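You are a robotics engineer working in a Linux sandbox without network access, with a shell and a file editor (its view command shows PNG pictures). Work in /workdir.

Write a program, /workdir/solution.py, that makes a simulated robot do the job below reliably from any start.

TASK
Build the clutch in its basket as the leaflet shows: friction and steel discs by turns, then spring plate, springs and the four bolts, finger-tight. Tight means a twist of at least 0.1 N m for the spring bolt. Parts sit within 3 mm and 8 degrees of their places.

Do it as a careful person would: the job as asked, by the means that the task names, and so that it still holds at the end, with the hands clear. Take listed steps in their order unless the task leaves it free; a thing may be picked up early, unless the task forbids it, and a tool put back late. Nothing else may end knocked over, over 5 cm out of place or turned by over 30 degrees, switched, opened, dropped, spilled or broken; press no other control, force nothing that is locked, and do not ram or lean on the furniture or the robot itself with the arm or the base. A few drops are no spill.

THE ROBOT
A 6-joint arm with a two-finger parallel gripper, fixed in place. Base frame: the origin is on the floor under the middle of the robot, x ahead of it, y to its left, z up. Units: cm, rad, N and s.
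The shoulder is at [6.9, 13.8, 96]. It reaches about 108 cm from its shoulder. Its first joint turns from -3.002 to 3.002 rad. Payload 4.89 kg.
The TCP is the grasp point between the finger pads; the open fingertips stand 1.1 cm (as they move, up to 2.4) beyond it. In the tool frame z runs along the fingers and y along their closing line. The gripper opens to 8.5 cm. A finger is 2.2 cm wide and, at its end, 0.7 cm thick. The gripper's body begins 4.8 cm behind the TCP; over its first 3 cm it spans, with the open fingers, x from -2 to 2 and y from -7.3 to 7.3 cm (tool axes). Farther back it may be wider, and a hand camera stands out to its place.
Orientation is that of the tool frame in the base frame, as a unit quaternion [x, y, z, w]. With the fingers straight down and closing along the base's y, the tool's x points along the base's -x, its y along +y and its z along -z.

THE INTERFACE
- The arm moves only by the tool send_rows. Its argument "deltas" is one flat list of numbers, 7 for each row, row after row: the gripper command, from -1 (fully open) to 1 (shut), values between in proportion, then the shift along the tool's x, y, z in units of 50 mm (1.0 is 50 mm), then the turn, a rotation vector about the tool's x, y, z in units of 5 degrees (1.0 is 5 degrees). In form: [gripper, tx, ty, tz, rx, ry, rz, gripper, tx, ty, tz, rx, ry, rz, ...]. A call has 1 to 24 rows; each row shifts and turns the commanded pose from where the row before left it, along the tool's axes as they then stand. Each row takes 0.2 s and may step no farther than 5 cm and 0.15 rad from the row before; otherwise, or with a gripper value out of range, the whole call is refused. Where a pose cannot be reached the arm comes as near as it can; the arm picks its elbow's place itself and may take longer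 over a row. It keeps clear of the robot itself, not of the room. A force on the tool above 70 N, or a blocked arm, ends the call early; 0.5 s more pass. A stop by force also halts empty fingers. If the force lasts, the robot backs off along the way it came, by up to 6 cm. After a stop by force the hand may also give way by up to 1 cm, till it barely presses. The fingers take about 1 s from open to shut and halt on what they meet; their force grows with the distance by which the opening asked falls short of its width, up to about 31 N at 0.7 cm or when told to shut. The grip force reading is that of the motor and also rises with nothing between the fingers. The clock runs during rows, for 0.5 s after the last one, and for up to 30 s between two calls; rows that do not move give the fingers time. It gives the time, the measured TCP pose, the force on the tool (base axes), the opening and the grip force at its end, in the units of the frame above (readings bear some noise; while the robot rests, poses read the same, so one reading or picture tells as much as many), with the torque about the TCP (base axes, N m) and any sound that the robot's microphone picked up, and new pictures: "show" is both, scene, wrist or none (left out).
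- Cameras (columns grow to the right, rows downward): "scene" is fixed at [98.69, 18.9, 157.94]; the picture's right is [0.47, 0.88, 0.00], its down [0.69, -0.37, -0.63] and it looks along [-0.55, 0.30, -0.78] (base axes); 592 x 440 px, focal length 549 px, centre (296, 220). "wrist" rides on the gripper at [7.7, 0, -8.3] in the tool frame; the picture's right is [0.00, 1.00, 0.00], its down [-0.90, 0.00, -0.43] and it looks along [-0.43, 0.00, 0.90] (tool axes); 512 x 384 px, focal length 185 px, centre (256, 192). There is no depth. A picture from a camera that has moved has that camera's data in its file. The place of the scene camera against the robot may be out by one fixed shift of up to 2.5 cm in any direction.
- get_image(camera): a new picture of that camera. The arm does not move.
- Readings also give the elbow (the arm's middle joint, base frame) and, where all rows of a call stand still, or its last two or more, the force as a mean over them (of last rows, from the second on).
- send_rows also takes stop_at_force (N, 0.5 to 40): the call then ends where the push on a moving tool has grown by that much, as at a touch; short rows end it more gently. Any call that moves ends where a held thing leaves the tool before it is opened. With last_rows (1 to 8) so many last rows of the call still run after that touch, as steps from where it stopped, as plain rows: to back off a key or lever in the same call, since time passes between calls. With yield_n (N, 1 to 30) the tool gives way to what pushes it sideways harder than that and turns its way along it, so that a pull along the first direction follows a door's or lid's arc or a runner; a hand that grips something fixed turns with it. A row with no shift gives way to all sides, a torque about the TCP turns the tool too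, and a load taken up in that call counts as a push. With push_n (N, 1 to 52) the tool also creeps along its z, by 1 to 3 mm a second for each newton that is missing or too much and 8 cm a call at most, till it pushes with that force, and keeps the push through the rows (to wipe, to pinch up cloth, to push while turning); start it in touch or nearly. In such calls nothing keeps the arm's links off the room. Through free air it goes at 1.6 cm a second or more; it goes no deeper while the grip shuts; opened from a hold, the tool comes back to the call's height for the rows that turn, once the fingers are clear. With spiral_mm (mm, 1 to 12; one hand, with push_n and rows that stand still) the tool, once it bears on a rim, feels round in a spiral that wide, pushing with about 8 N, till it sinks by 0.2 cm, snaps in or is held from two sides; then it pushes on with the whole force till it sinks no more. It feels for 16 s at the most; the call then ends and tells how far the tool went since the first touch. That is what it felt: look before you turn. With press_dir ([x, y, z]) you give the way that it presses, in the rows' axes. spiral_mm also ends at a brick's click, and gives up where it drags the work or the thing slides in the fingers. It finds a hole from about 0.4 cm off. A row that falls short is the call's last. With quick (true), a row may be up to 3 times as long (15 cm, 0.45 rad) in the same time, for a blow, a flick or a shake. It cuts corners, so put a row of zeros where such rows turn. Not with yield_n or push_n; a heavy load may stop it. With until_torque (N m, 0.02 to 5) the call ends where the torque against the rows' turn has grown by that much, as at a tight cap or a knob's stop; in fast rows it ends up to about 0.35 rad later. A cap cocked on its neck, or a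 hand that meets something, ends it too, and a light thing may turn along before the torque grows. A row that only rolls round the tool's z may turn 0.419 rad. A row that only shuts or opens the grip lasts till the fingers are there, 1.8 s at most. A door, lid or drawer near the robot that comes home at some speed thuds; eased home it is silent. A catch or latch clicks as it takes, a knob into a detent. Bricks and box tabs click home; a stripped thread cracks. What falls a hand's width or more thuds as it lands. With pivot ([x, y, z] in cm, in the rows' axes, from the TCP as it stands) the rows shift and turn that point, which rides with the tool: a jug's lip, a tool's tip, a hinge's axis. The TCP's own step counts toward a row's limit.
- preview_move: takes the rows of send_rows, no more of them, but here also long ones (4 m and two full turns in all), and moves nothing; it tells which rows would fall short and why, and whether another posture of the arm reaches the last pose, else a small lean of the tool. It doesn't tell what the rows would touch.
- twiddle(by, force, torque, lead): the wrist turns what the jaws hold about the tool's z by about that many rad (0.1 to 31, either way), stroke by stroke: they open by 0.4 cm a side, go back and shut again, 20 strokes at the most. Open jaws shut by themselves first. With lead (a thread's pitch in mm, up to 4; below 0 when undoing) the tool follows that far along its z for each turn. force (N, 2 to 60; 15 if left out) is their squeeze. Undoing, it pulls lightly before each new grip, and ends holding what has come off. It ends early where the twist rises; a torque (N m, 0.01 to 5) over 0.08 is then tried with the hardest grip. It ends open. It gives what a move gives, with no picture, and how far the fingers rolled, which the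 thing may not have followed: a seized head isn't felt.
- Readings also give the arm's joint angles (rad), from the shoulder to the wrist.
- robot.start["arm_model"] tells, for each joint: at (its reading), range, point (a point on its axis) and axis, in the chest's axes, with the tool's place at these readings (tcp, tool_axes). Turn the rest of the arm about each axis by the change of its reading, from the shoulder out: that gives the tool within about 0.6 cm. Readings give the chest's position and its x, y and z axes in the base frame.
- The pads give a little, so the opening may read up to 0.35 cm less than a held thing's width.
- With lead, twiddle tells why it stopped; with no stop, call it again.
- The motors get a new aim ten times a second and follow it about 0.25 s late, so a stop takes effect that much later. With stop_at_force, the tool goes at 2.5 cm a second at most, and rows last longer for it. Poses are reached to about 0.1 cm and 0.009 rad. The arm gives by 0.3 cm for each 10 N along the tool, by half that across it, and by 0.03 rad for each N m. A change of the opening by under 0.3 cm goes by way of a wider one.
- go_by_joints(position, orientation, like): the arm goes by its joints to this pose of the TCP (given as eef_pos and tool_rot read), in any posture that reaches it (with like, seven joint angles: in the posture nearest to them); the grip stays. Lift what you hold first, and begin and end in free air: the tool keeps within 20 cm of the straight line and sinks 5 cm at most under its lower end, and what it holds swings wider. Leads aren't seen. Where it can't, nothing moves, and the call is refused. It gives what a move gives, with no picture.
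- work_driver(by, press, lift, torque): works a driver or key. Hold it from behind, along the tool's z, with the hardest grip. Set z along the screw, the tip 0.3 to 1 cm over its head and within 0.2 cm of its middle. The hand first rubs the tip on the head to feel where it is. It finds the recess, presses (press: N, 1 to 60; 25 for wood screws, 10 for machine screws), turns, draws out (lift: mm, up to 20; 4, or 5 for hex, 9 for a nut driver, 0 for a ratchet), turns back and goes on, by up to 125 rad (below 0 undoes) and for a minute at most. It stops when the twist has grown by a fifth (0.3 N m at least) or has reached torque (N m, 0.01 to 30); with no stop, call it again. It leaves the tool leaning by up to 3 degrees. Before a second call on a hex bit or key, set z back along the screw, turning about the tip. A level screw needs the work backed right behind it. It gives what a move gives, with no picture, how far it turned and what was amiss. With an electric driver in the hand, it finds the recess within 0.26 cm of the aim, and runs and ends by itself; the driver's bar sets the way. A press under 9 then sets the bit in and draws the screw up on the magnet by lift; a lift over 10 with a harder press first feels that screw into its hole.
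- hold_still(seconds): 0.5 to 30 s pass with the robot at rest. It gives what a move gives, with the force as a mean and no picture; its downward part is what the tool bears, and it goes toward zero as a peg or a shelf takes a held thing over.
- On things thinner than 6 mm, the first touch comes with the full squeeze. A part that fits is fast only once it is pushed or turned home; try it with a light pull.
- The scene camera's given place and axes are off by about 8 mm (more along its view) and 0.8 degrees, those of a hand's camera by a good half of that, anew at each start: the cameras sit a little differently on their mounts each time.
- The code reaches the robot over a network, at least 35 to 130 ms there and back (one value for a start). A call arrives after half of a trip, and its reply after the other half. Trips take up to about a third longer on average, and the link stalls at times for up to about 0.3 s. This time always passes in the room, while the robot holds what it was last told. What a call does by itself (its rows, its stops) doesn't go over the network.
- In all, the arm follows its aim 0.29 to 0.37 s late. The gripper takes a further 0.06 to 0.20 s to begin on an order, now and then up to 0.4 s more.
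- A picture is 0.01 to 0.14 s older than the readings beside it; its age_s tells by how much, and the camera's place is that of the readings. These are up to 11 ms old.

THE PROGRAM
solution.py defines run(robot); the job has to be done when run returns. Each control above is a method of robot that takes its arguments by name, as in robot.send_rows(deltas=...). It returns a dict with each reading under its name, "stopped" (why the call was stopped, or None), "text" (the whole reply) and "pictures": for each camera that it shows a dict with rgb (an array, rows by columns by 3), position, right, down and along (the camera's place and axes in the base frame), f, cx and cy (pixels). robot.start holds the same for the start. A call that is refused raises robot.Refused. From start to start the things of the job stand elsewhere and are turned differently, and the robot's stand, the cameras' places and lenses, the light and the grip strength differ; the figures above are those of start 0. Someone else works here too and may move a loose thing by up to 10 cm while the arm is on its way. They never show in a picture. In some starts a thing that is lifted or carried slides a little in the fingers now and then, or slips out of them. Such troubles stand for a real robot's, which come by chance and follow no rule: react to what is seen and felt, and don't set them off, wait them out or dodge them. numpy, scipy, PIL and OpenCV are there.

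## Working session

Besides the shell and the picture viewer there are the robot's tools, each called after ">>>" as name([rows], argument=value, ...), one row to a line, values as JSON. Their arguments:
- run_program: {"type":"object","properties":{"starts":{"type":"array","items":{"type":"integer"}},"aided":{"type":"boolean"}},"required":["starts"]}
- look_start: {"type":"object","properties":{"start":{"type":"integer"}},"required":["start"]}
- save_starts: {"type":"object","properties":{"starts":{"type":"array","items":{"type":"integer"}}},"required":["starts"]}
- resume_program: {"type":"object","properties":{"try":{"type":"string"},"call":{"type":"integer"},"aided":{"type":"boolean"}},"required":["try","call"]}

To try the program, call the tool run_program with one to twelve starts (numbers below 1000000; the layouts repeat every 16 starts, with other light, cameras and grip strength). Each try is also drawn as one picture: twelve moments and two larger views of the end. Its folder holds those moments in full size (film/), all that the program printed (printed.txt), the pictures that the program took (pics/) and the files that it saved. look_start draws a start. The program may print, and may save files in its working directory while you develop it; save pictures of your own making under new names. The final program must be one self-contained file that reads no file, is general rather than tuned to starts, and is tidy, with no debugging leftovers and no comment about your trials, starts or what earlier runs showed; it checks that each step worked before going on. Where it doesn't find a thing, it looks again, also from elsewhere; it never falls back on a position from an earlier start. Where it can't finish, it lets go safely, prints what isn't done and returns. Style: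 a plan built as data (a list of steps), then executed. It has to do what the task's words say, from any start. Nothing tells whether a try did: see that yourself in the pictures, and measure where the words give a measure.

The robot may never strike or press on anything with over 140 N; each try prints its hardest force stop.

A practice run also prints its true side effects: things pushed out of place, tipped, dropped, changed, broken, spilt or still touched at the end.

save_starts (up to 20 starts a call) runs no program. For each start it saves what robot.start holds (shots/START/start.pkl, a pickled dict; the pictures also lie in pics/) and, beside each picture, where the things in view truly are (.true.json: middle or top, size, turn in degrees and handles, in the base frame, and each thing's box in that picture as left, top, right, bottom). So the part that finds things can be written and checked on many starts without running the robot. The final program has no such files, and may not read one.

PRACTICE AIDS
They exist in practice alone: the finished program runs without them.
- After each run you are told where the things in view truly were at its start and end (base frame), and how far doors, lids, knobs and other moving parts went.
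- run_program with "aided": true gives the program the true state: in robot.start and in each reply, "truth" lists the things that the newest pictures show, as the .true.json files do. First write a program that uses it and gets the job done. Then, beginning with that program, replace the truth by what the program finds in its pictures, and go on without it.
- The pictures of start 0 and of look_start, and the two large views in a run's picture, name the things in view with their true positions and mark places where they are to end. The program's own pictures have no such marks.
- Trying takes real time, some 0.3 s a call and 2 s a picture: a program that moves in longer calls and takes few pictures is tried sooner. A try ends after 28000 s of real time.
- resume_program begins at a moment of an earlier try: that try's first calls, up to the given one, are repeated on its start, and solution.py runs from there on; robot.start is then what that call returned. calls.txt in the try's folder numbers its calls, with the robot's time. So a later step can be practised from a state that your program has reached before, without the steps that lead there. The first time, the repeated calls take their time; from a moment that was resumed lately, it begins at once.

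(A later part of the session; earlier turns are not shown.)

View /workdir/m0.png

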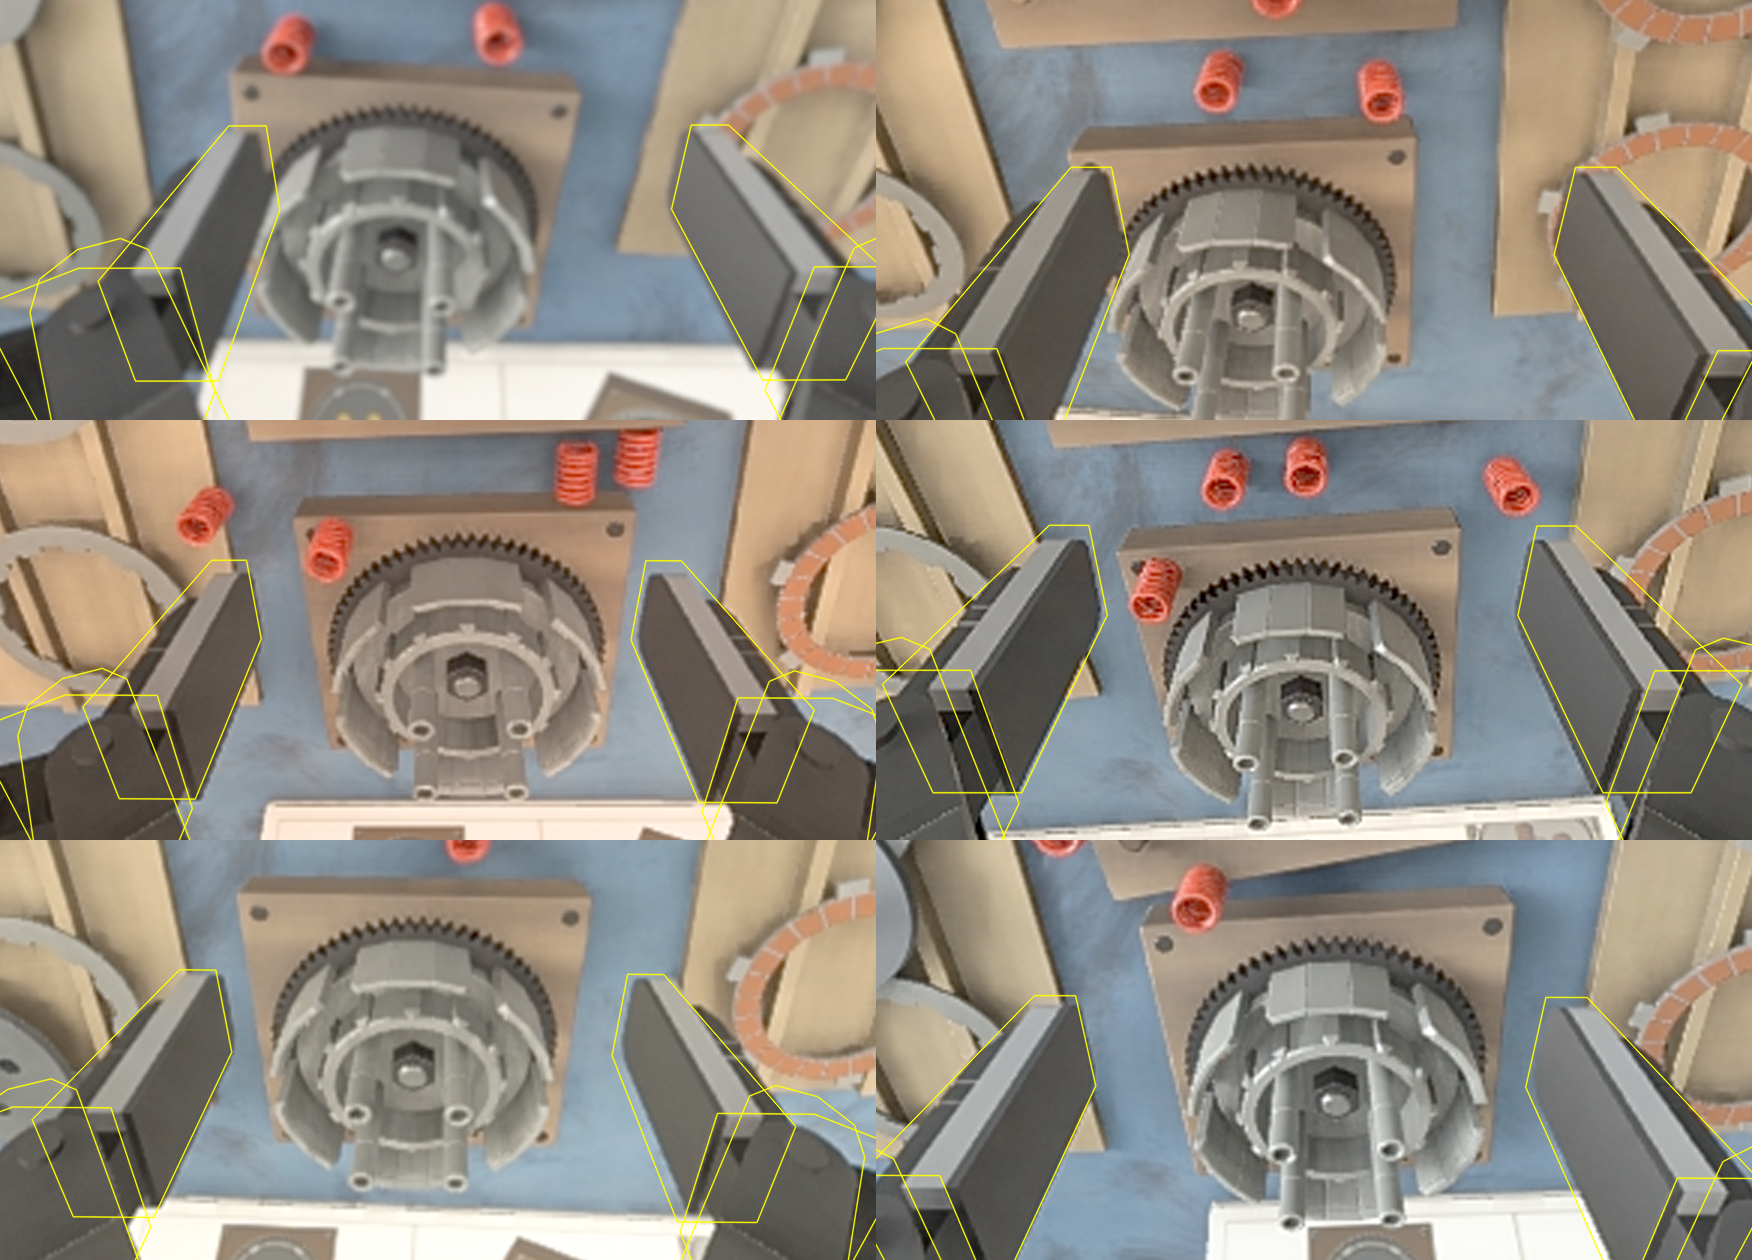

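```bash
cd /workdir && ls -la . src dev && cat src/05_dev.py src/10_core.py src/15_hand.py
```

```text
.:
total 10812
drwxr-xr-x  8 agent agent    4096 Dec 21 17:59 .
drwxr-xr-x 22 root  root     4096 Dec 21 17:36 ..
drwxr-xr-x  2 agent agent    4096 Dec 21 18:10 dev
-rw-r--r--  1 agent agent 2769486 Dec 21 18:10 m0.png
-rw-r--r--  1 agent agent 3682808 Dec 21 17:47 m1.png
-rw-r--r--  1 agent agent 3003941 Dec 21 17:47 m2.png
-rw-r--r--  1 agent agent 1552677 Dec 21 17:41 m3.png
drwxr-xr-x  2 agent agent    4096 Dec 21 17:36 pics
drwxr-xr-x 19 agent agent    4096 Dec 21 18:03 runs
drwxr-xr-x 18 agent agent    4096 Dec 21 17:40 shots
-rw-r--r--  1 agent agent   16351 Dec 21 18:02 solution.py
drwxr-xr-x  2 agent agent    4096 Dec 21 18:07 src
drwxr-xr-x  3 agent agent    4096 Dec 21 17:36 start0

dev:
total 88
drwxr-xr-x 2 agent agent  4096 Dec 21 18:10 .
drwxr-xr-x 8 agent agent  4096 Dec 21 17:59 ..
-rw-r--r-- 1 agent agent  3427 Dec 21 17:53 ba.py
-rw-r--r-- 1 agent agent  1992 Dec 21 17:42 base.py
-rw-r--r-- 1 agent agent   208 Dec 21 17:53 cal0.npy
-rw-r--r-- 1 agent agent 16396 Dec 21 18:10 cals.pkl
-rw-r--r-- 1 agent agent   559 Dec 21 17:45 geo.py
-rw-r--r-- 1 agent agent   808 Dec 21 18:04 lib.py
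-rw-r--r-- 1 agent agent   857 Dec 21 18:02 main_survey.py
-rw-r--r-- 1 agent agent   677 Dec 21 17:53 meas.py
-rw-r--r-- 1 agent agent  1787 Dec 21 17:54 meas2.py
-rw-r--r-- 1 agent agent   908 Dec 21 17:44 mont.py
-rw-r--r-- 1 agent agent   841 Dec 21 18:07 t_cal.py
-rw-r--r-- 1 agent agent   718 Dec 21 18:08 t_cal2.py
-rw-r--r-- 1 agent agent  1376 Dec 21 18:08 t_cal3.py
-rw-r--r-- 1 agent agent   521 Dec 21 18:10 t_fing.py
-rw-r--r-- 1 agent agent  1631 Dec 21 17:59 t_scene.py
-rw-r--r-- 1 agent agent   232 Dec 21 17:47 topng.py

src:
total 44
drwxr-xr-x 2 agent agent  4096 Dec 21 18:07 .
drwxr-xr-x 8 agent agent  4096 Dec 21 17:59 ..
-rw-r--r-- 1 agent agent   539 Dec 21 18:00 05_dev.py
-rw-r--r-- 1 agent agent  5848 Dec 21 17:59 10_core.py
-rw-r--r-- 1 agent agent  1674 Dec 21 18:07 15_hand.py
-rw-r--r-- 1 agent agent  7817 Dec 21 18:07 20_arm.py
-rw-r--r-- 1 agent agent 10495 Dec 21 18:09 30_rings.py
import pickle, time as _time  # DEV
_KEPT = []  # DEV
_TR = []  # DEV
def TRACE(*a):  # DEV
    with open('trace.txt', 'a') as f: print(*a, file=f)  # DEV
def LOG(*a):  # DEV
    print(*a); TRACE('##', *a)  # DEV
def KEEP(picture, arm):  # DEV
    _KEPT.append(1)  # DEV
    TRACE('picture', len(_KEPT) - 1)  # DEV
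    pickle.dump(dict(picture=picture, tool=(arm.pose.p, arm.pose.R), width=arm.width, fix=(arm.fix.p, arm.fix.R), truth=arm.reading.get('truth'), time=arm.reading['time']), open('v%03d.pkl' % (len(_KEPT) - 1), 'wb'))  # DEV
import math

import cv2
import numpy as np
from scipy.optimize import least_squares
from scipy.spatial.transform import Rotation

PI = math.pi
UP = np.array([0.0, 0.0, 1.0])


class Trouble(Exception):
    """A step did not go as planned."""


# ---------------------------------------------------------------- geometry

def unit(v):
    v = np.asarray(v, float)
    return v / (np.linalg.norm(v, axis=-1, keepdims=True) + 1e-12)


def norm(v):
    return float(np.linalg.norm(v))


def wrap(angle, period=2 * PI):
    return (angle + period / 2) % period - period / 2


def heading(angle):
    """Level unit vector(s) at the given angle(s) from the x axis."""
    angle = np.asarray(angle, float)
    return np.stack([np.cos(angle), np.sin(angle), np.zeros_like(angle)], -1)


def bearing(v):
    return math.atan2(v[1], v[0])


def turn(rotvec):
    return cv2.Rodrigues(np.asarray(rotvec, float))[0]


def rotvec_of(matrix):
    return Rotation.from_matrix(matrix).as_rotvec()


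def swing(a, b):
    """Rotation vector of the shortest turn from direction a to direction b."""
    axis = np.cross(a, b)
    if norm(axis) < 1e-9:
        return np.zeros(3) if a @ b > 0 else PI * unit(np.cross(a, [0.6, 0.8, 0.0]))
    return unit(axis) * math.atan2(norm(axis), a @ b)


class Pose:
    """A rigid transform: position p and axes R (as columns)."""

    def __init__(self, p=(0, 0, 0), R=None):
        self.p = np.array(p, float)
        self.R = np.eye(3) if R is None else np.array(R, float)

    def __call__(self, points):
        return np.asarray(points, float) @ self.R.T + self.p

    def __matmul__(self, other):
        return Pose(self(other.p), self.R @ other.R)

    def inv(self):
        return Pose(-self.p @ self.R, self.R.T)

    def moved(self, shift):
        return Pose(self.p + shift, self.R)

    def raised(self, dz):
        return self.moved(dz * UP)

    def at_height(self, z):
        return self.raised(z - self.p[2])

    def nudged(self, x):
        """Shifted by x[:3] and turned about its own origin by x[3:6], both in outer axes."""
        return Pose(self.p + x[:3], turn(x[3:6]) @ self.R)

    def spun(self, angle):
        return Pose(self.p, self.R @ turn(angle * UP))

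    @property
    def axis(self):
        return self.R[:, 2]

    @property
    def yaw(self):
        return bearing((turn(swing(self.axis, UP)) @ self.R)[:, 0])

    @property
    def tilt(self):
        return math.acos(np.clip(self.R[2, 2], -1, 1))


def level(p, yaw=0.0):
    return Pose(p, turn(yaw * UP))


def fingers_down(yaw, lean=0.0):
    """Tool axes with the camera towards yaw; a positive lean lifts the camera's side."""
    c, s = math.cos(yaw), math.sin(yaw)
    return np.array([[c, s, 0], [s, -c, 0], [0, 0, -1.0]]) @ turn([0, lean, 0])


def tip_reach(width):
    """How far the fingertips stand beyond the TCP at an opening."""
    return math.sqrt(5.72 ** 2 - (width / 2 - 0.6) ** 2) - 3.29


# ---------------------------------------------------------------- pictures

class View:
    """One picture with the camera's reported pose; `fix` corrects that pose."""

    def __init__(self, picture, fix=None, width=None):
        self.rgb = np.asarray(picture["rgb"], np.float32)
        axes = np.array([picture["right"], picture["down"], picture["along"]], float).T
        self.given = Pose(picture["position"], Rotation.from_matrix(axes).as_matrix())
        self.f = float(picture["f"])
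        self.centre = np.array([picture["cx"] - 0.5, picture["cy"] - 0.5])
        self.fix = fix or Pose()
        self.width = width
        self.free = np.ones(self.rgb.shape[:2], np.uint8)
        self.tool = None

    @property
    def pose(self):
        return self.given @ self.fix

    def project(self, points, pose=None):
        pose = pose or self.pose
        q = (np.asarray(points, float) - pose.p) @ pose.R
        return self.centre + self.f * q[..., :2] / np.maximum(q[..., 2:], 0.5)

    def rays(self, pixels):
        xy = (np.asarray(pixels, float) - self.centre) / self.f
        return unit(np.concatenate([xy, np.ones_like(xy[..., :1])], -1) @ self.pose.R.T)

    def on_plane(self, pixels, z):
        rays, eye = self.rays(pixels), self.pose.p
        return eye + rays * (z - eye[2]) / np.minimum(rays[..., 2:], -1e-3)

    def sample(self, image, pixels, mode=cv2.INTER_LINEAR):
        pixels = np.clip(pixels, -1000, 2000).astype(np.float32)
        flat = pixels.reshape(-1, pixels.shape[-2], 2)
        values = cv2.remap(image, flat[..., 0], flat[..., 1], mode)
        return values.reshape(pixels.shape[:-1] + image.shape[2:])

    def sees(self, pixels):
        return self.sample(self.free, pixels, cv2.INTER_NEAREST) > 0


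class Grid:
    """A square level raster; rows run along y, columns along x."""

    def __init__(self, centre, half, step):
        self.step, self.n = step, 2 * int(half / step) + 1
        self.origin = np.asarray(centre[:2], float) - (self.n // 2) * step

    def points(self, z):
        ticks = np.arange(self.n) * self.step
        x, y = np.meshgrid(self.origin[0] + ticks, self.origin[1] + ticks)
        return np.stack([x, y, np.full_like(x, z)], -1)

    def cell(self, points):
        return (np.asarray(points)[..., :2] - self.origin) / self.step

    def point(self, column, row, z):
        return np.array([*(self.origin + self.step * np.array([column, row])), z])

    def rectify(self, view, z, image=None):
        """The picture laid on the plane at height z, and where it is valid."""
        pixels = view.project(self.points(z))
        return view.sample(view.rgb if image is None else image, pixels), view.sees(pixels)


def chroma(rgb):
    """Red over green and green over blue as logarithms: free of brightness."""
    logs = np.log(np.maximum(rgb, 0) + 6.0)
    return logs[..., 0] - logs[..., 1], logs[..., 1] - logs[..., 2]


# ---------------------------------------------------------------- the hand's shape

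def finger_pieces(width):
    """Convex pieces of both fingers: (half width along tool x, outline in tool y and z)."""
    h, t = width / 2, tip_reach(width)
    shut = 0.8 * (1 - width / 8.5)
    knuckle = np.array([3.06 + 3.17 * math.cos(shut - 0.12), -8.35 + 3.17 * math.sin(shut - 0.12)])

    def link(a, b, radius):
        rim = radius * heading(np.arange(8) * PI / 4)[:, :2]
        return np.vstack([rim + a, rim + b])

    half = [(1.1, np.array([[h, t], [h + 0.75, t], [h + 1.3, t - 3.75], [h, t - 3.75]])),
            (1.35, np.array([[h + 0.1, t - 3.75], [h + 1.5, t - 3.75], [h + 3.1, t - 4.8], [h + 3.1, t - 5.6],
                             [h + 0.1, t - 5.0]])),
            (1.95, link([1.32, -7.75], [h + 0.75, t - 4.45], 0.65)),
            (1.35, link(knuckle, [h + 2.55, t - 5.1], 0.65))]
    return half + [(x, outline * [-1, 1]) for x, outline in half]


def prism(half, outline):
    return np.vstack([np.insert(outline, 0, x, axis=1) for x in (-half, half)])


def hand_mask(view):
    """Which pixels of the hand camera's picture the hand itself leaves free."""
    covered = np.zeros(view.rgb.shape[:2], np.uint8)
    palm = (3.75, np.array([[-3.75, -6.6], [3.75, -6.6], [3.75, -8.5], [-3.75, -8.5]]))
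    for half, outline in finger_pieces(view.width) + [palm]:
        pixels = view.project(view.tool(prism(half, outline)))
        cv2.fillConvexPoly(covered, cv2.convexHull(np.rint(pixels).astype(np.int32)), 1)
    free = 1 - cv2.dilate(covered, np.ones((3, 3), np.uint8))
    free[:1], free[-1:], free[:, :1], free[:, -1:] = 0, 0, 0, 0
    return free
```

```bash
cd /workdir && cat src/20_arm.py src/30_rings.py
```

```text
# ---------------------------------------------------------------- the arm

OPEN = 8.5
ROLL_LIMIT = 2.98


class Reach:
    """Closed-form reach and wrist roll of the arm, from the robot's own model."""

    def __init__(self, start):
        model = start["arm_model"]
        point, side = np.array(model["point"], float), np.array(model["axis"][1], float)
        self.shoulder = point[0] + start["chest position"]
        out = np.cross(side, UP)
        flat = (point - point[0]) @ np.array([out, UP]).T
        self.offset = float((point[5] - point[0]) @ side)
        self.span = norm(flat[3] - flat[1]) + norm(flat[4] - flat[3])
        axis5, axis6 = np.array(model["axis"][5], float), np.array(model["axis"][6], float)
        self.wrist = abs(float((point[6] - point[4]) @ axis5))
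        self.hand = float((np.array(model["tcp"]) - point[5]) @ axis6)

    def solve(self, pose):
        """Spare reach in cm, the first joint's angle and the last joint's angle."""
        centre = pose.p - self.hand * pose.axis - self.shoulder
        base = bearing(centre) - math.asin(min(1.0, self.offset / max(norm(centre[:2]), 1e-6)))
        side = heading(base + PI / 2)
        inward = unit(np.cross(side, pose.axis))
        spare = self.span - norm(centre - self.offset * side + self.wrist * inward)
        x = pose.R[:, 0]
        return spare, base, math.atan2(np.cross(inward, x) @ pose.axis, inward @ x)

    def allows(self, pose, spare=0.5):
        left, _, roll = self.solve(pose)
        return left >= spare and abs(roll) <= ROLL_LIMIT


class Arm:
    """Motion, grip and pictures on top of the robot's controls."""

    def __init__(self, robot):
        self.robot = robot
        self.reading = robot.start
        self.reach = Reach(robot.start)
        self.aim = self.pose
        self.opening = OPEN
        self.mount = self.pose.inv() @ View(robot.start["pictures"]["wrist"]).given
        self.fix = Pose()

    @property
    def pose(self):
        return Pose(self.reading["eef_pos"], Rotation.from_quat(self.reading["tool_rot"]).as_matrix())

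    @property
    def width(self):
        return float(self.reading["gripper_width"])

    @property
    def force(self):
        return np.array(self.reading["force"], float)

    @property
    def eye(self):
        """The hand camera in the tool frame."""
        return self.mount @ self.fix

    def line(self, start, goal, step):
        """Poses along a straight line; the wrist rolls the way round that its joint allows."""
        parts = []
        for pose in (start, goal):
            lean = swing(-UP, pose.axis)
            _, base, roll = self.reach.solve(pose)
            yaw = bearing((turn(-lean) @ pose.R)[:, 0])
            near = PI + base - roll
            parts.append((lean, near + wrap(yaw - near)))
        (lean0, yaw0), (lean1, yaw1) = parts
        angle = norm(lean1 - lean0) + abs(yaw1 - yaw0)
        count = max(1, math.ceil(norm(goal.p - start.p) / step), math.ceil(angle / 0.14))
        return [Pose(start.p + t * (goal.p - start.p),
                     turn(lean0 + t * (lean1 - lean0)) @ fingers_down(yaw0 + t * (yaw1 - yaw0)))
                for t in np.arange(1, count + 1) / count]

    def send(self, poses, show=None, **options):
        """Runs through the poses; tells why the robot stopped early, if it did."""
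        for first in range(0, len(poses), 24):
            deltas, last = [], self.aim
            for pose in poses[first:first + 24]:
                step = last.inv() @ pose
                deltas += [1 - 2 * self.opening / OPEN, *(step.p / 5), *(rotvec_of(step.R) / math.radians(5))]
                last = pose
            if show and first + 24 >= len(poses):
                options["show"] = show
            self.reading = self.robot.send_rows(deltas=[float(v) for v in deltas], **options)
            self.aim = last
            TRACE('send', self.reading['time'], self.aim.p.round(2), self.reading['eef_pos'], self.reading['force'], self.opening, self.width, self.reading['stopped'] or '', self.reading.get('sound', ''))  # DEV
            if self.reading["stopped"] or norm(self.pose.p - last.p) > 1.2:
                self.aim = self.pose
                return self.reading["stopped"] or "fell short"
        return None

    def move(self, *goals, step=4.5, rest=0, **options):
        """Straight lines through the goals; `rest` still rows let the arm come to a halt."""
        poses, last = [], self.aim
        for goal in goals:
            if poses:
                poses.append(last)
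            poses += self.line(last, goal, step)
            last = goal
        return self.send(poses + [last] * rest, **options)

    def go(self, *goals, **options):
        """A move through free air, which has to arrive."""
        stopped = self.move(*goals, **options)
        if stopped:
            raise Trouble("the arm was stopped: " + stopped)

    def route(self, goal, height):
        """Corners of a way to the goal: up to the height, across and down."""
        start = self.aim
        if norm(goal.p[:2] - start.p[:2]) < 0.5 and norm(rotvec_of(start.R.T @ goal.R)) < 0.1:
            return [goal]
        corners = [self.within_reach(start.at_height(height))] if start.p[2] < height - 0.5 else []
        if goal.p[2] < height - 0.5:
            corners.append(self.within_reach(goal.at_height(height)))
        return corners + [goal]

    def within_reach(self, pose):
        """The pose, drawn towards the shoulder as far as the arm needs."""
        inward = -heading(bearing(pose.p - self.reach.shoulder))
        return pose.moved(inward * max(0.0, 0.4 - self.reach.solve(pose)[0]) * 1.1)

    def settle(self, goal, point=(0, 0, 0), across=0.06, upward=0.12, tries=7):
        """Corrects until a point that rides with the tool is where the goal pose puts it."""
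        for count in range(tries + 1):
            error = goal(point) - self.pose(point)
            slack = 1 + 0.1 * count
            if count == tries or (norm(error[:2]) < across * slack and abs(error[2]) < upward * slack):
                break
            drift = goal(point) - self.aim(point)
            self.send([self.aim.moved(0.7 * error + 0.3 * drift)] * 2)
        TRACE('settled', count, error.round(3))  # DEV
        return error

    def set_grip(self, opening, **options):
        self.opening = float(np.clip(opening, 0.0, OPEN))
        self.send([self.aim], **options)

    def hold(self, seconds=0.5):
        """Rests and gives the mean force."""
        self.reading = self.robot.hold_still(seconds=seconds)
        return self.force

    def picture(self, camera="wrist"):
        pictures = self.reading.get("pictures") or {}
        if camera not in pictures:
            pictures = self.robot.get_image(camera=camera)["pictures"]
        if camera != "wrist":
            return View(pictures[camera])
        view = View(pictures[camera], self.fix, self.width)
        view.tool = self.pose
        view.free = hand_mask(view)
        KEEP(pictures[camera], self)  # DEV
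        self.reading = dict(self.reading, pictures={})
        return view

    def viewpoint(self, target, height, yaw, lean=0.0):
        """A tool pose at this height with the target in the clear part of the hand camera's picture."""
        for share in np.arange(0, 0.8, 0.1):
            outward = heading(bearing(target - self.reach.shoulder))
            R = turn(share * np.cross(-UP, outward)) @ fingers_down(yaw, lean)
            eye, sight = R @ self.eye.p, R @ unit([-0.12, 0, 1])
            pose = Pose(target - sight * (target[2] - height - eye[2]) / sight[2] - eye, R)
            if self.reach.solve(pose)[0] > 1.0:
                break
        roll = self.reach.solve(pose)[2]
        return self.within_reach(pose.spun(np.clip(roll, -2.8, 2.8) - roll))


# ---------------------------------------------------------------- fitting outlines to edges

class Outline:
    """Points on a thing's upper edges, with level normals that point out of the material."""

    def __init__(self, *pieces):
        self.points = np.vstack([p for p, _ in pieces])
        self.normals = np.vstack([n for _, n in pieces])


def circle(radius, angles, z=0.0, hole=False, centre=(0, 0)):
    out = heading(angles)
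    return radius * out + [*centre, z], -out if hole else out


def rectangle(half_x, half_y, z=0.0, spacing=0.6):
    points, normals = [], []
    for k, (near, far) in enumerate([(half_x, half_y), (half_y, half_x)] * 2):
        along = np.arange(0.3 - far, far - 0.2, spacing)[:, None]
        points.append(near * heading(k * PI / 2) + along * heading((k + 1) * PI / 2) + z * UP)
        normals.append(np.tile(heading(k * PI / 2), (len(along), 1)))
    return np.vstack(points), np.vstack(normals)


def repeated(count, offsets_deg):
    return np.radians(np.add.outer(np.arange(count) * 360 / count, offsets_deg)).ravel()


class Edges:
    """The picture's edges nearest to an outline. Edges with a side face below them are left out."""

    def __init__(self, view, outline, pose, reach, hidden=None):
        points, normals = pose(outline.points), outline.normals @ pose.R.T
        sight = points - view.pose.p
        pixels = view.project(points)
        along = unit(view.project(points + 0.02 * np.cross(pose.axis, normals)) - pixels)
        across = along[:, ::-1] * [1, -1]
        offsets = np.arange(-reach - 1.5, reach + 1.6, 0.5)
        lines = pixels[:, None] + offsets[:, None] * across[:, None]
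        facing = np.sum(unit(sight) * normals, 1)
        keep = (facing > -0.12) & (sight @ view.pose.axis > 2) & view.sees(lines).all(1)
        if hidden is not None:
            keep &= ~hidden(view, points)
        self.view, self.expected = view, int(keep.sum())
        profile = view.sample(view.rgb, lines, cv2.INTER_CUBIC)
        profile = profile + 1.5 * (profile - profile.mean(2, keepdims=True))
        slope = np.linalg.norm(profile[:, 3:] + profile[:, 2:-1] - profile[:, 1:-2] - profile[:, :-3], axis=2)
        middles = offsets[:-3] + 0.75
        crest = (slope[:, 1:-1] >= slope[:, :-2]) & (slope[:, 1:-1] >= slope[:, 2:])
        merit = crest * np.sqrt(slope[:, 1:-1]) * np.exp(-0.5 * (middles[1:-1] / reach) ** 2)
        best, rows = merit.argmax(1) + 1, np.arange(len(points))
        before, top, after = (slope[rows, best + k] for k in (-1, 0, 1))
        shift = middles[best] + 0.25 * (before - after) / np.minimum(before - 2 * top + after, -1e-6)
        keep &= (merit.max(1) > 0) & (top > 12)
        self.points, self.across = outline.points[keep], across[keep]
        self.targets = (pixels + shift[:, None] * across)[keep]
        self.weights = np.sqrt(np.minimum(top[keep] / 60, 1.0))

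    def misses(self, pose, camera=None):
        return np.sum((self.view.project(pose(self.points), camera) - self.targets) * self.across, 1)


def solve(residuals, size, scale=0.4):
    return least_squares(residuals, np.zeros(size), loss="cauchy", f_scale=scale, x_scale=0.1, max_nfev=25).x


def fit_outline(views, outline, pose, spread, reaches=(4, 3, 2, 1.5), hidden=None):
    """Refines a pose; `spread` is its doubt in x, y, z and about them. Also gives the share of edges met."""
    spread, prior = np.array(spread, float), pose
    for reach in reaches:
        found = [Edges(view, outline, pose, reach, hidden) for view in views]
        so_far = np.r_[pose.p - prior.p, rotvec_of(pose.R @ prior.R.T)]

        def residuals(x):
            trial = pose.nudged(x * spread)
            pull = 0.05 * (so_far / spread + x)
            return np.concatenate([e.weights * e.misses(trial) for e in found] + [np.tile(pull, 16)])

        pose = pose.nudged(solve(residuals, 6, 0.25 * reach) * spread)
    met = sum(int((np.abs(e.misses(pose)) < 0.6).sum()) for e in found)
    return pose, met / max(sum(e.expected for e in found), 0.15 * len(outline.points))


# ---------------------------------------------------------------- discs (origin: middle of the top face)

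DISC_RADIUS, DISC_BORE, TOOTH_RADIUS, TAB_RADIUS = 5.2, 4.09, 3.89, 5.95
THICKNESS = {"friction": 0.3, "steel": 0.2}
PITCH = {"friction": PI / 3, "steel": PI / 6}
OUTLINES = {
    "friction": Outline(circle(5.24, repeated(6, [11, 19, 23, 26, 34, 37, 41, 49])),
                        circle(4.15, repeated(24, [5, 10]), hole=True)),
    "steel": Outline(circle(DISC_RADIUS, repeated(60, [0])),
                     circle(DISC_BORE, repeated(12, [-2, 2]), hole=True),
                     circle(TOOTH_RADIUS, repeated(12, [13, 17]), hole=True)),
    "plain": Outline(circle(DISC_RADIUS, repeated(72, [0]))),
}


def ring_scores(view, grid, z):
    """How well a friction disc and a steel disc fit at each cell of the grid, from 0 to 1."""
    pad = int(6.5 / grid.step) + 1
    wide = Grid(grid.point(grid.n // 2, grid.n // 2, z), (grid.n // 2 + pad + 0.5) * grid.step, grid.step)
    rgb, seen = wide.rectify(view, z)
    red, yellow = chroma(cv2.GaussianBlur(rgb, (0, 0), 0.2 / grid.step))
    scores = {}
    for kind, feature in (("friction", red), ("steel", -np.hypot(red, yellow))):
        image, total = np.where(seen, feature, np.nan), 0.0
        for direction in heading(np.arange(24) * PI / 12):
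            corners = np.rint(np.outer([3.3, 4.62, 6.0], direction[:2]) / grid.step).astype(int) + pad
            inside, band, outside = (image[y:y + grid.n, x:x + grid.n] for x, y in corners)
            total = total + np.clip(np.nan_to_num(band - np.maximum(inside, outside)), -0.1, 0.2)
        scores[kind] = total / (24 * 0.2)
    return scores


def peaks(score, grid, z, least, apart, most):
    """The best cells of a score as (value, point), best first."""
    score, found = np.array(score, np.float32), []
    while len(found) < most and score.max() >= least:
        row, column = np.unravel_index(score.argmax(), score.shape)
        found.append((float(score[row, column]), grid.point(column, row, z)))
        cv2.circle(score, (int(column), int(row)), int(apart / grid.step), -1e9, -1)
    return found


def spot_ring(view, kind, near, half):
    """The best place for a level disc near a point, as (score, point)."""
    grid = Grid(near, half, 0.15)
    score = cv2.GaussianBlur(ring_scores(view, grid, near[2])[kind], (0, 0), 1.5)
    return peaks(score, grid, near[2], -9, 1, 1)[0]


def harmonic(views, pose, order, radii, measure, side=0):
    """Phase of a pattern that repeats `order` times round a disc; `measure` maps colours at the radii to a value."""
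    angles, total = np.arange(720) * PI / 360, 0j
    window = np.ones(720 // order)
    for view in views:
        points = pose(np.multiply.outer(radii, heading(angles)))
        pixels = view.project(points)
        away = np.sum(unit(points[0] - view.pose.p) * unit(points[0] - pose.p), 1)
        seen = view.sees(pixels).all(0) & (side * away > -0.25)
        value = measure(*view.sample(view.rgb, pixels)) * seen

        def smooth(v):
            return np.convolve(np.tile(v, 3), window, "same")[720:1440] / len(window)

        ripple = value - smooth(value)
        ripple = ripple / (smooth(np.abs(ripple)) + 0.3 * np.abs(ripple[seen]).mean() + 1e-6) if seen.any() else ripple
        total += np.sum(ripple * (smooth(seen) > 0.99) * np.exp(1j * order * angles))
    return np.angle(total) / order


def disc_turn(views, kind, pose, known=False):
    """The disc's pose with its x axis on a tab or on a gap between teeth."""
    if kind == "steel":
        return pose.spun(harmonic(views, pose, 12, [3.98, 4.5], lambda a, b: np.linalg.norm(a - b, axis=1), -1))
    if not known:
        pose = pose.spun(harmonic(views, pose, 6, [5.55], lambda a: -np.hypot(*chroma(a))))
    return pose.spun(harmonic(views, pose, 24, [4.4, 4.6, 4.8], lambda *c: -chroma(sum(c) / 3)[0]))


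def fit_disc(views, kind, pose, spread=(0.5, 0.5, 0.3, 0.1, 0.1), known=False, hidden=None):
    """The disc's pose and the share of its edges that were met."""
    spread = (*spread, 1e-5)
    first = OUTLINES["plain" if kind == "steel" and not known else kind]
    pose, _ = fit_outline(views, first, pose, spread, (5, 4, 3), hidden)
    pose = disc_turn(views, kind, pose, known)
    pose, share = fit_outline(views, OUTLINES[kind], pose, spread, (2.5, 2, 1.5), hidden)
    return disc_turn(views, kind, pose, True), share


def calibrate(views, discs):
    """Finds how the hand camera really sits, from level discs seen in several views.

    Updates the views and gives the correction and the height of the discs' underside."""
    fix, height = views[0].fix, np.median([pose.p[2] - THICKNESS[kind] for kind, pose in discs])
    places = np.array([pose.p[:2] for _, pose in discs])
    yaws = [pose.yaw for _, pose in discs]

    def unpack(x):
        moved = places + x[7:].reshape(-1, 2)
        poses = [level([*xy, height + x[6] + THICKNESS[kind]], yaw) for xy, yaw, (kind, _) in zip(moved, yaws, discs)]
        return fix.nudged(x[:6] * [1, 1, 1, 0.03, 0.03, 0.03]), poses

    size = 7 + places.size
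    for reach in (0, 3, 2, 2, 1.5):
        poses = unpack(np.zeros(size))[1]
        sightings = []
        for k, ((kind, _), pose) in enumerate(zip(discs, poses)):
            for view in views:
                if reach:
                    sightings.append((k, view, Edges(view, OUTLINES[kind], pose, reach)))
                elif view.sees(view.project(pose.p[None]))[0]:
                    score, point = spot_ring(view, kind, pose.p, 2.5)
                    if score > 0.55:
                        sightings.append((k, view, view.project(point)))

        def residuals(x):
            trial, moved = unpack(x)
            cameras = {id(view): view.given @ trial for view in views}
            return np.concatenate([0.1 * x] + [
                seen.weights * seen.misses(moved[k], cameras[id(view)]) if reach else
                view.project(moved[k].p, cameras[id(view)]) - seen for k, view, seen in sightings])

        x = solve(residuals, size, 0.25 * reach or 2.0)
        fix, poses = unpack(x)
        places, height = places + x[7:].reshape(-1, 2), height + x[6]
        for view in views:
            view.fix = fix
        yaws = [disc_turn(views, kind, pose).yaw for (kind, _), pose in zip(discs, poses)]
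    return fix, height, [(kind, level(pose.p, yaw)) for (kind, _), pose, yaw in zip(discs, poses, yaws)]
```

```bash
cd /workdir && cat dev/lib.py dev/t_cal.py dev/main_survey.py dev/mont.py; ls runs; ls runs/007* | head -40; cat shots/0/pics/*scene*.true.json | head -80
```

```text
import sys, glob, pickle, json, time, os
sys.path.insert(0, 'dev')
from mont import montage
def TRACE(*a): pass
def LOG(*a): print(*a)
def KEEP(*a): pass
for _f in sorted(glob.glob('src/[1-8]*.py')): exec(compile(open(_f).read(), _f, 'exec'))
def loadv(f):
    d = pickle.load(open(f, 'rb'))
    v = View(d['picture'], Pose(*d['fix']), d['width']); v.tool = Pose(*d['tool']); v.truth = d['truth']; v.name = f
    if 'hand_mask' in globals(): v.free = hand_mask(v)
    return v
def loadrun(r): return [loadv(f) for f in sorted(glob.glob(r + '/v*.pkl'))]
def bgr(im): return np.ascontiguousarray(np.clip(im, 0, 255).astype(np.uint8)[:, :, ::-1])
def truth(s): return json.load(open(f'shots/{s % 16}/pics/000_scene.true.json'))['things']
RUNS = {int(r.split('start')[1]): r for r in glob.glob('runs/00[78]_*')}
exec(open('dev/lib.py').read())
out={}
for s in sorted(RUNS):
    vs=loadrun(RUNS[s]); T=truth(s); t0=time.time()
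    g=Grid(vs[0].on_plane([256,120],75.5),50,0.25); sc=ring_scores(vs[0],g,75.6)
    discs=[(k,level(p)) for k in sc for q,p in peaks(sc[k],g,75.6,0.45,5,4)]
    fix,h,discs=calibrate(vs,discs)
    E=[]
    for k,p in discs:
        t=min((t for t in T if k in t['name']),key=lambda t:norm(p.p[:2]-t['centre'][:2]))
        E.append([*(p.p[:2]-t['centre'][:2]),math.degrees(wrap(p.yaw-math.radians(t['yaw']),PITCH[k]))])
    E=np.array(E)
    print(s,len(discs),fix.p.round(2),rotvec_of(fix.R).round(3),'h',round(h,3),'xy',E[:,:2].mean(0).round(2),np.abs(E[:,:2]).max().round(2),'yaw',E[:,2].round(1),round(time.time()-t0,1))
    out[s]=(fix.p,fix.R,h,[(k,p.p,p.R) for k,p in discs])
pickle.dump(out,open('dev/cals.pkl','wb'))

def run(robot):
    arm = Arm(robot)
    v = View(robot.start['pictures']['scene'])
    g = Grid(v.on_plane(v.centre, 75.5), 70, 0.3)
    sc = ring_scores(v, g, 75.6)
    F = np.mean(peaks(sc['friction'], g, 75.6, 0.45, 5, 4), 0); S = np.mean(peaks(sc['steel'], g, 75.6, 0.45, 5, 3), 0)
    C = (F + S) / 2; u = unit(S - F); n = np.cross(UP, u)
    if n @ (C - arm.reach.shoulder) < 0: n = -n
    front = bearing(-n)
    back = arm.aim.moved(-heading(bearing(arm.aim.p)) * 0)
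    for t, h, yaw, lean in [(C, 101, front, 0.1), (C - 12 * u, 89, front - 1.3, 0.5), (C + 7 * n, 88, front - 1.5, 0), (C - 8 * n, 88, front, 0), (C + 7 * n, 88, front + 1.4, 0), (C + 14 * u, 88, front + 0.7, -0.3), (C + 27 * u + 6 * n, 90, front, 0)]:
        goal = arm.viewpoint(t, h, yaw, lean)
        arm.go(*arm.route(goal, 88), rest=2, show='wrist')
        arm.picture()
import sys, cv2, numpy as np
def montage(files, out, cols=2, scale=1.0, crop=None):
    ims=[]
    for f in files:
        im=cv2.imread(f) if isinstance(f,str) else f
        if crop: im=im[crop[1]:crop[3],crop[0]:crop[2]]
        im=cv2.resize(im,None,fx=scale,fy=scale,interpolation=cv2.INTER_CUBIC)
        if isinstance(f,str): cv2.putText(im,f.split('/')[-1][:-4],(3,12),0,0.4,(0,255,255),1)
        ims.append(im)
    h=max(i.shape[0] for i in ims); w=max(i.shape[1] for i in ims)
    rows=(len(ims)+cols-1)//cols
    M=np.zeros((rows*h,cols*w,3),np.uint8)
    for k,i in enumerate(ims): M[k//cols*h:k//cols*h+i.shape[0],k%cols*w:k%cols*w+i.shape[1]]=i
    cv2.imwrite(out,M)
if __name__=='__main__':
    out,cols,scale=sys.argv[1],int(sys.argv[2]),float(sys.argv[3])
    a=sys.argv[4:]; crop=None
    if ',' in a[0]: crop=[int(v) for v in a[0].split(',')]; a=a[1:]
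    montage(a,out,cols,scale,crop)
002_start5
003_start0
004_start0
005_start0
006_start0
007_start12
007_start14
007_start5
008_start17
008_start18
008_start19
008_start20
008_start23
008_start24
008_start26
008_start27
008_start31
runs/007_start12:
calls.txt
film
film.png
pics
printed.txt
solution.py
trace.txt
v000.pkl
v001.pkl
v002.pkl
v003.pkl
v004.pkl
v005.pkl
v006.pkl

runs/007_start14:
calls.txt
film
film.png
pics
printed.txt
solution.py
trace.txt
v000.pkl
v001.pkl
v002.pkl
v003.pkl
v004.pkl
v005.pkl
v006.pkl

runs/007_start5:
calls.txt
film
film.png
pics
printed.txt
solution.py
trace.txt
{"time_s": 0.0, "things": [{"name": "friction disc", "centre": [24.8, 49.2, 75.5], "size": [11.9, 10.9, 0.3], "yaw": 0.0, "tilt": 0, "foot_top_z": [75.4, 75.7], "box": [237, 155, 295, 194]}, {"name": "toothed steel disc", "centre": [62.5, 47.8, 75.5], "size": [10.4, 10.2, 0.2], "yaw": 10.0, "tilt": 0, "foot_top_z": [75.4, 75.6], "box": [323, 293, 386, 349]}, {"name": "friction disc", "centre": [10.4, 49.1, 75.5], "size": [11.9, 10.9, 0.3], "yaw": 22.0, "tilt": 0, "foot_top_z": [75.4, 75.7], "box": [211, 115, 264, 151]}, {"name": "toothed steel disc", "centre": [76.8, 48.6, 75.5], "size": [10.4, 10.2, 0.2], "yaw": 24.0, "tilt": 0, "foot_top_z": [75.4, 75.6], "box": [374, 359, 443, 426]}, {"name": "friction disc", "centre": [24.7, 63.6, 75.5], "size": [11.9, 10.9, 0.3], "yaw": 44.0, "tilt": 0, "foot_top_z": [75.4, 75.7], "box": [299, 132, 354, 171]}, {"name": "toothed steel disc", "centre": [61.6, 62.1, 75.5], "size": [10.4, 10.2, 0.2], "yaw": 38.0, "tilt": 0, "foot_top_z": [75.4, 75.6], "box": [392, 258, 452, 308]}, {"name": "friction disc", "centre": [10.3, 63.5, 75.5], "size": [11.9, 10.9, 0.3], "yaw": 66.0, "tilt": 0, "foot_top_z": [75.4, 75.7], "box": [270, 97, 322, 129]}, {"name":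 "spring plate", "centre": [72.2, 65.7, 76.4], "size": [10.4, 10.4, 2.1], "yaw": -76.0, "tilt": 9, "foot_top_z": [74.5, 78.4], "box": [445, 297, 511, 350]}, {"name": "clutch spring", "centre": [28.8, 47.8, 76.9], "size": [1.7, 1.6, 2.5], "yaw": 132.0, "tilt": 0, "foot_top_z": [75.7, 78.2], "box": [264, 177, 273, 191]}, {"name": "clutch spring", "centre": [43.6, 52.1, 75.2], "size": [1.7, 1.6, 2.5], "yaw": -164.0, "tilt": 0, "foot_top_z": [74.0, 76.5], "box": [318, 226, 327, 240]}, {"name": "clutch spring", "centre": [45.3, 47.9, 77.1], "size": [1.7, 1.6, 2.5], "yaw": 0.0, "tilt": 0, "foot_top_z": [75.9, 78.4], "box": [303, 234, 312, 248]}, {"name": "clutch spring", "centre": [47.1, 52.1, 75.2], "size": [1.7, 1.6, 2.5], "yaw": 164.0, "tilt": 0, "foot_top_z": [74.0, 76.5], "box": [327, 239, 336, 253]}, {"name": "spring bolt", "centre": [36.1, 42.9, 75.8], "size": [1.9, 1.9, 2.3], "yaw": 0.0, "tilt": 0, "foot_top_z": [74.7, 77.0], "box": [257, 215, 267, 225]}, {"name": "spring bolt", "centre": [33.0, 38.6, 75.1], "size": [1.9, 1.9, 2.3], "yaw": 26.0, "tilt": 0, "foot_top_z": [74.0, 76.3], "box": [230, 214, 240, 225]}, {"name": "spring bolt", "centre": [45.3, 42.9, 75.8], "size": [1.9, 1.9, 2.3], "yaw": 0.0, "tilt": 0, "foot_top_z": [74.7, 77.0], "box": [278, 249, 288, 260]}, {"name": "spring bolt", "centre": [49.9, 42.9, 75.8], "size": [1.9, 1.9, 2.3], "yaw": 0.0, "tilt": 0, "foot_top_z": [74.7, 77.0], "box": [289, 268, 300, 279]}]}
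```

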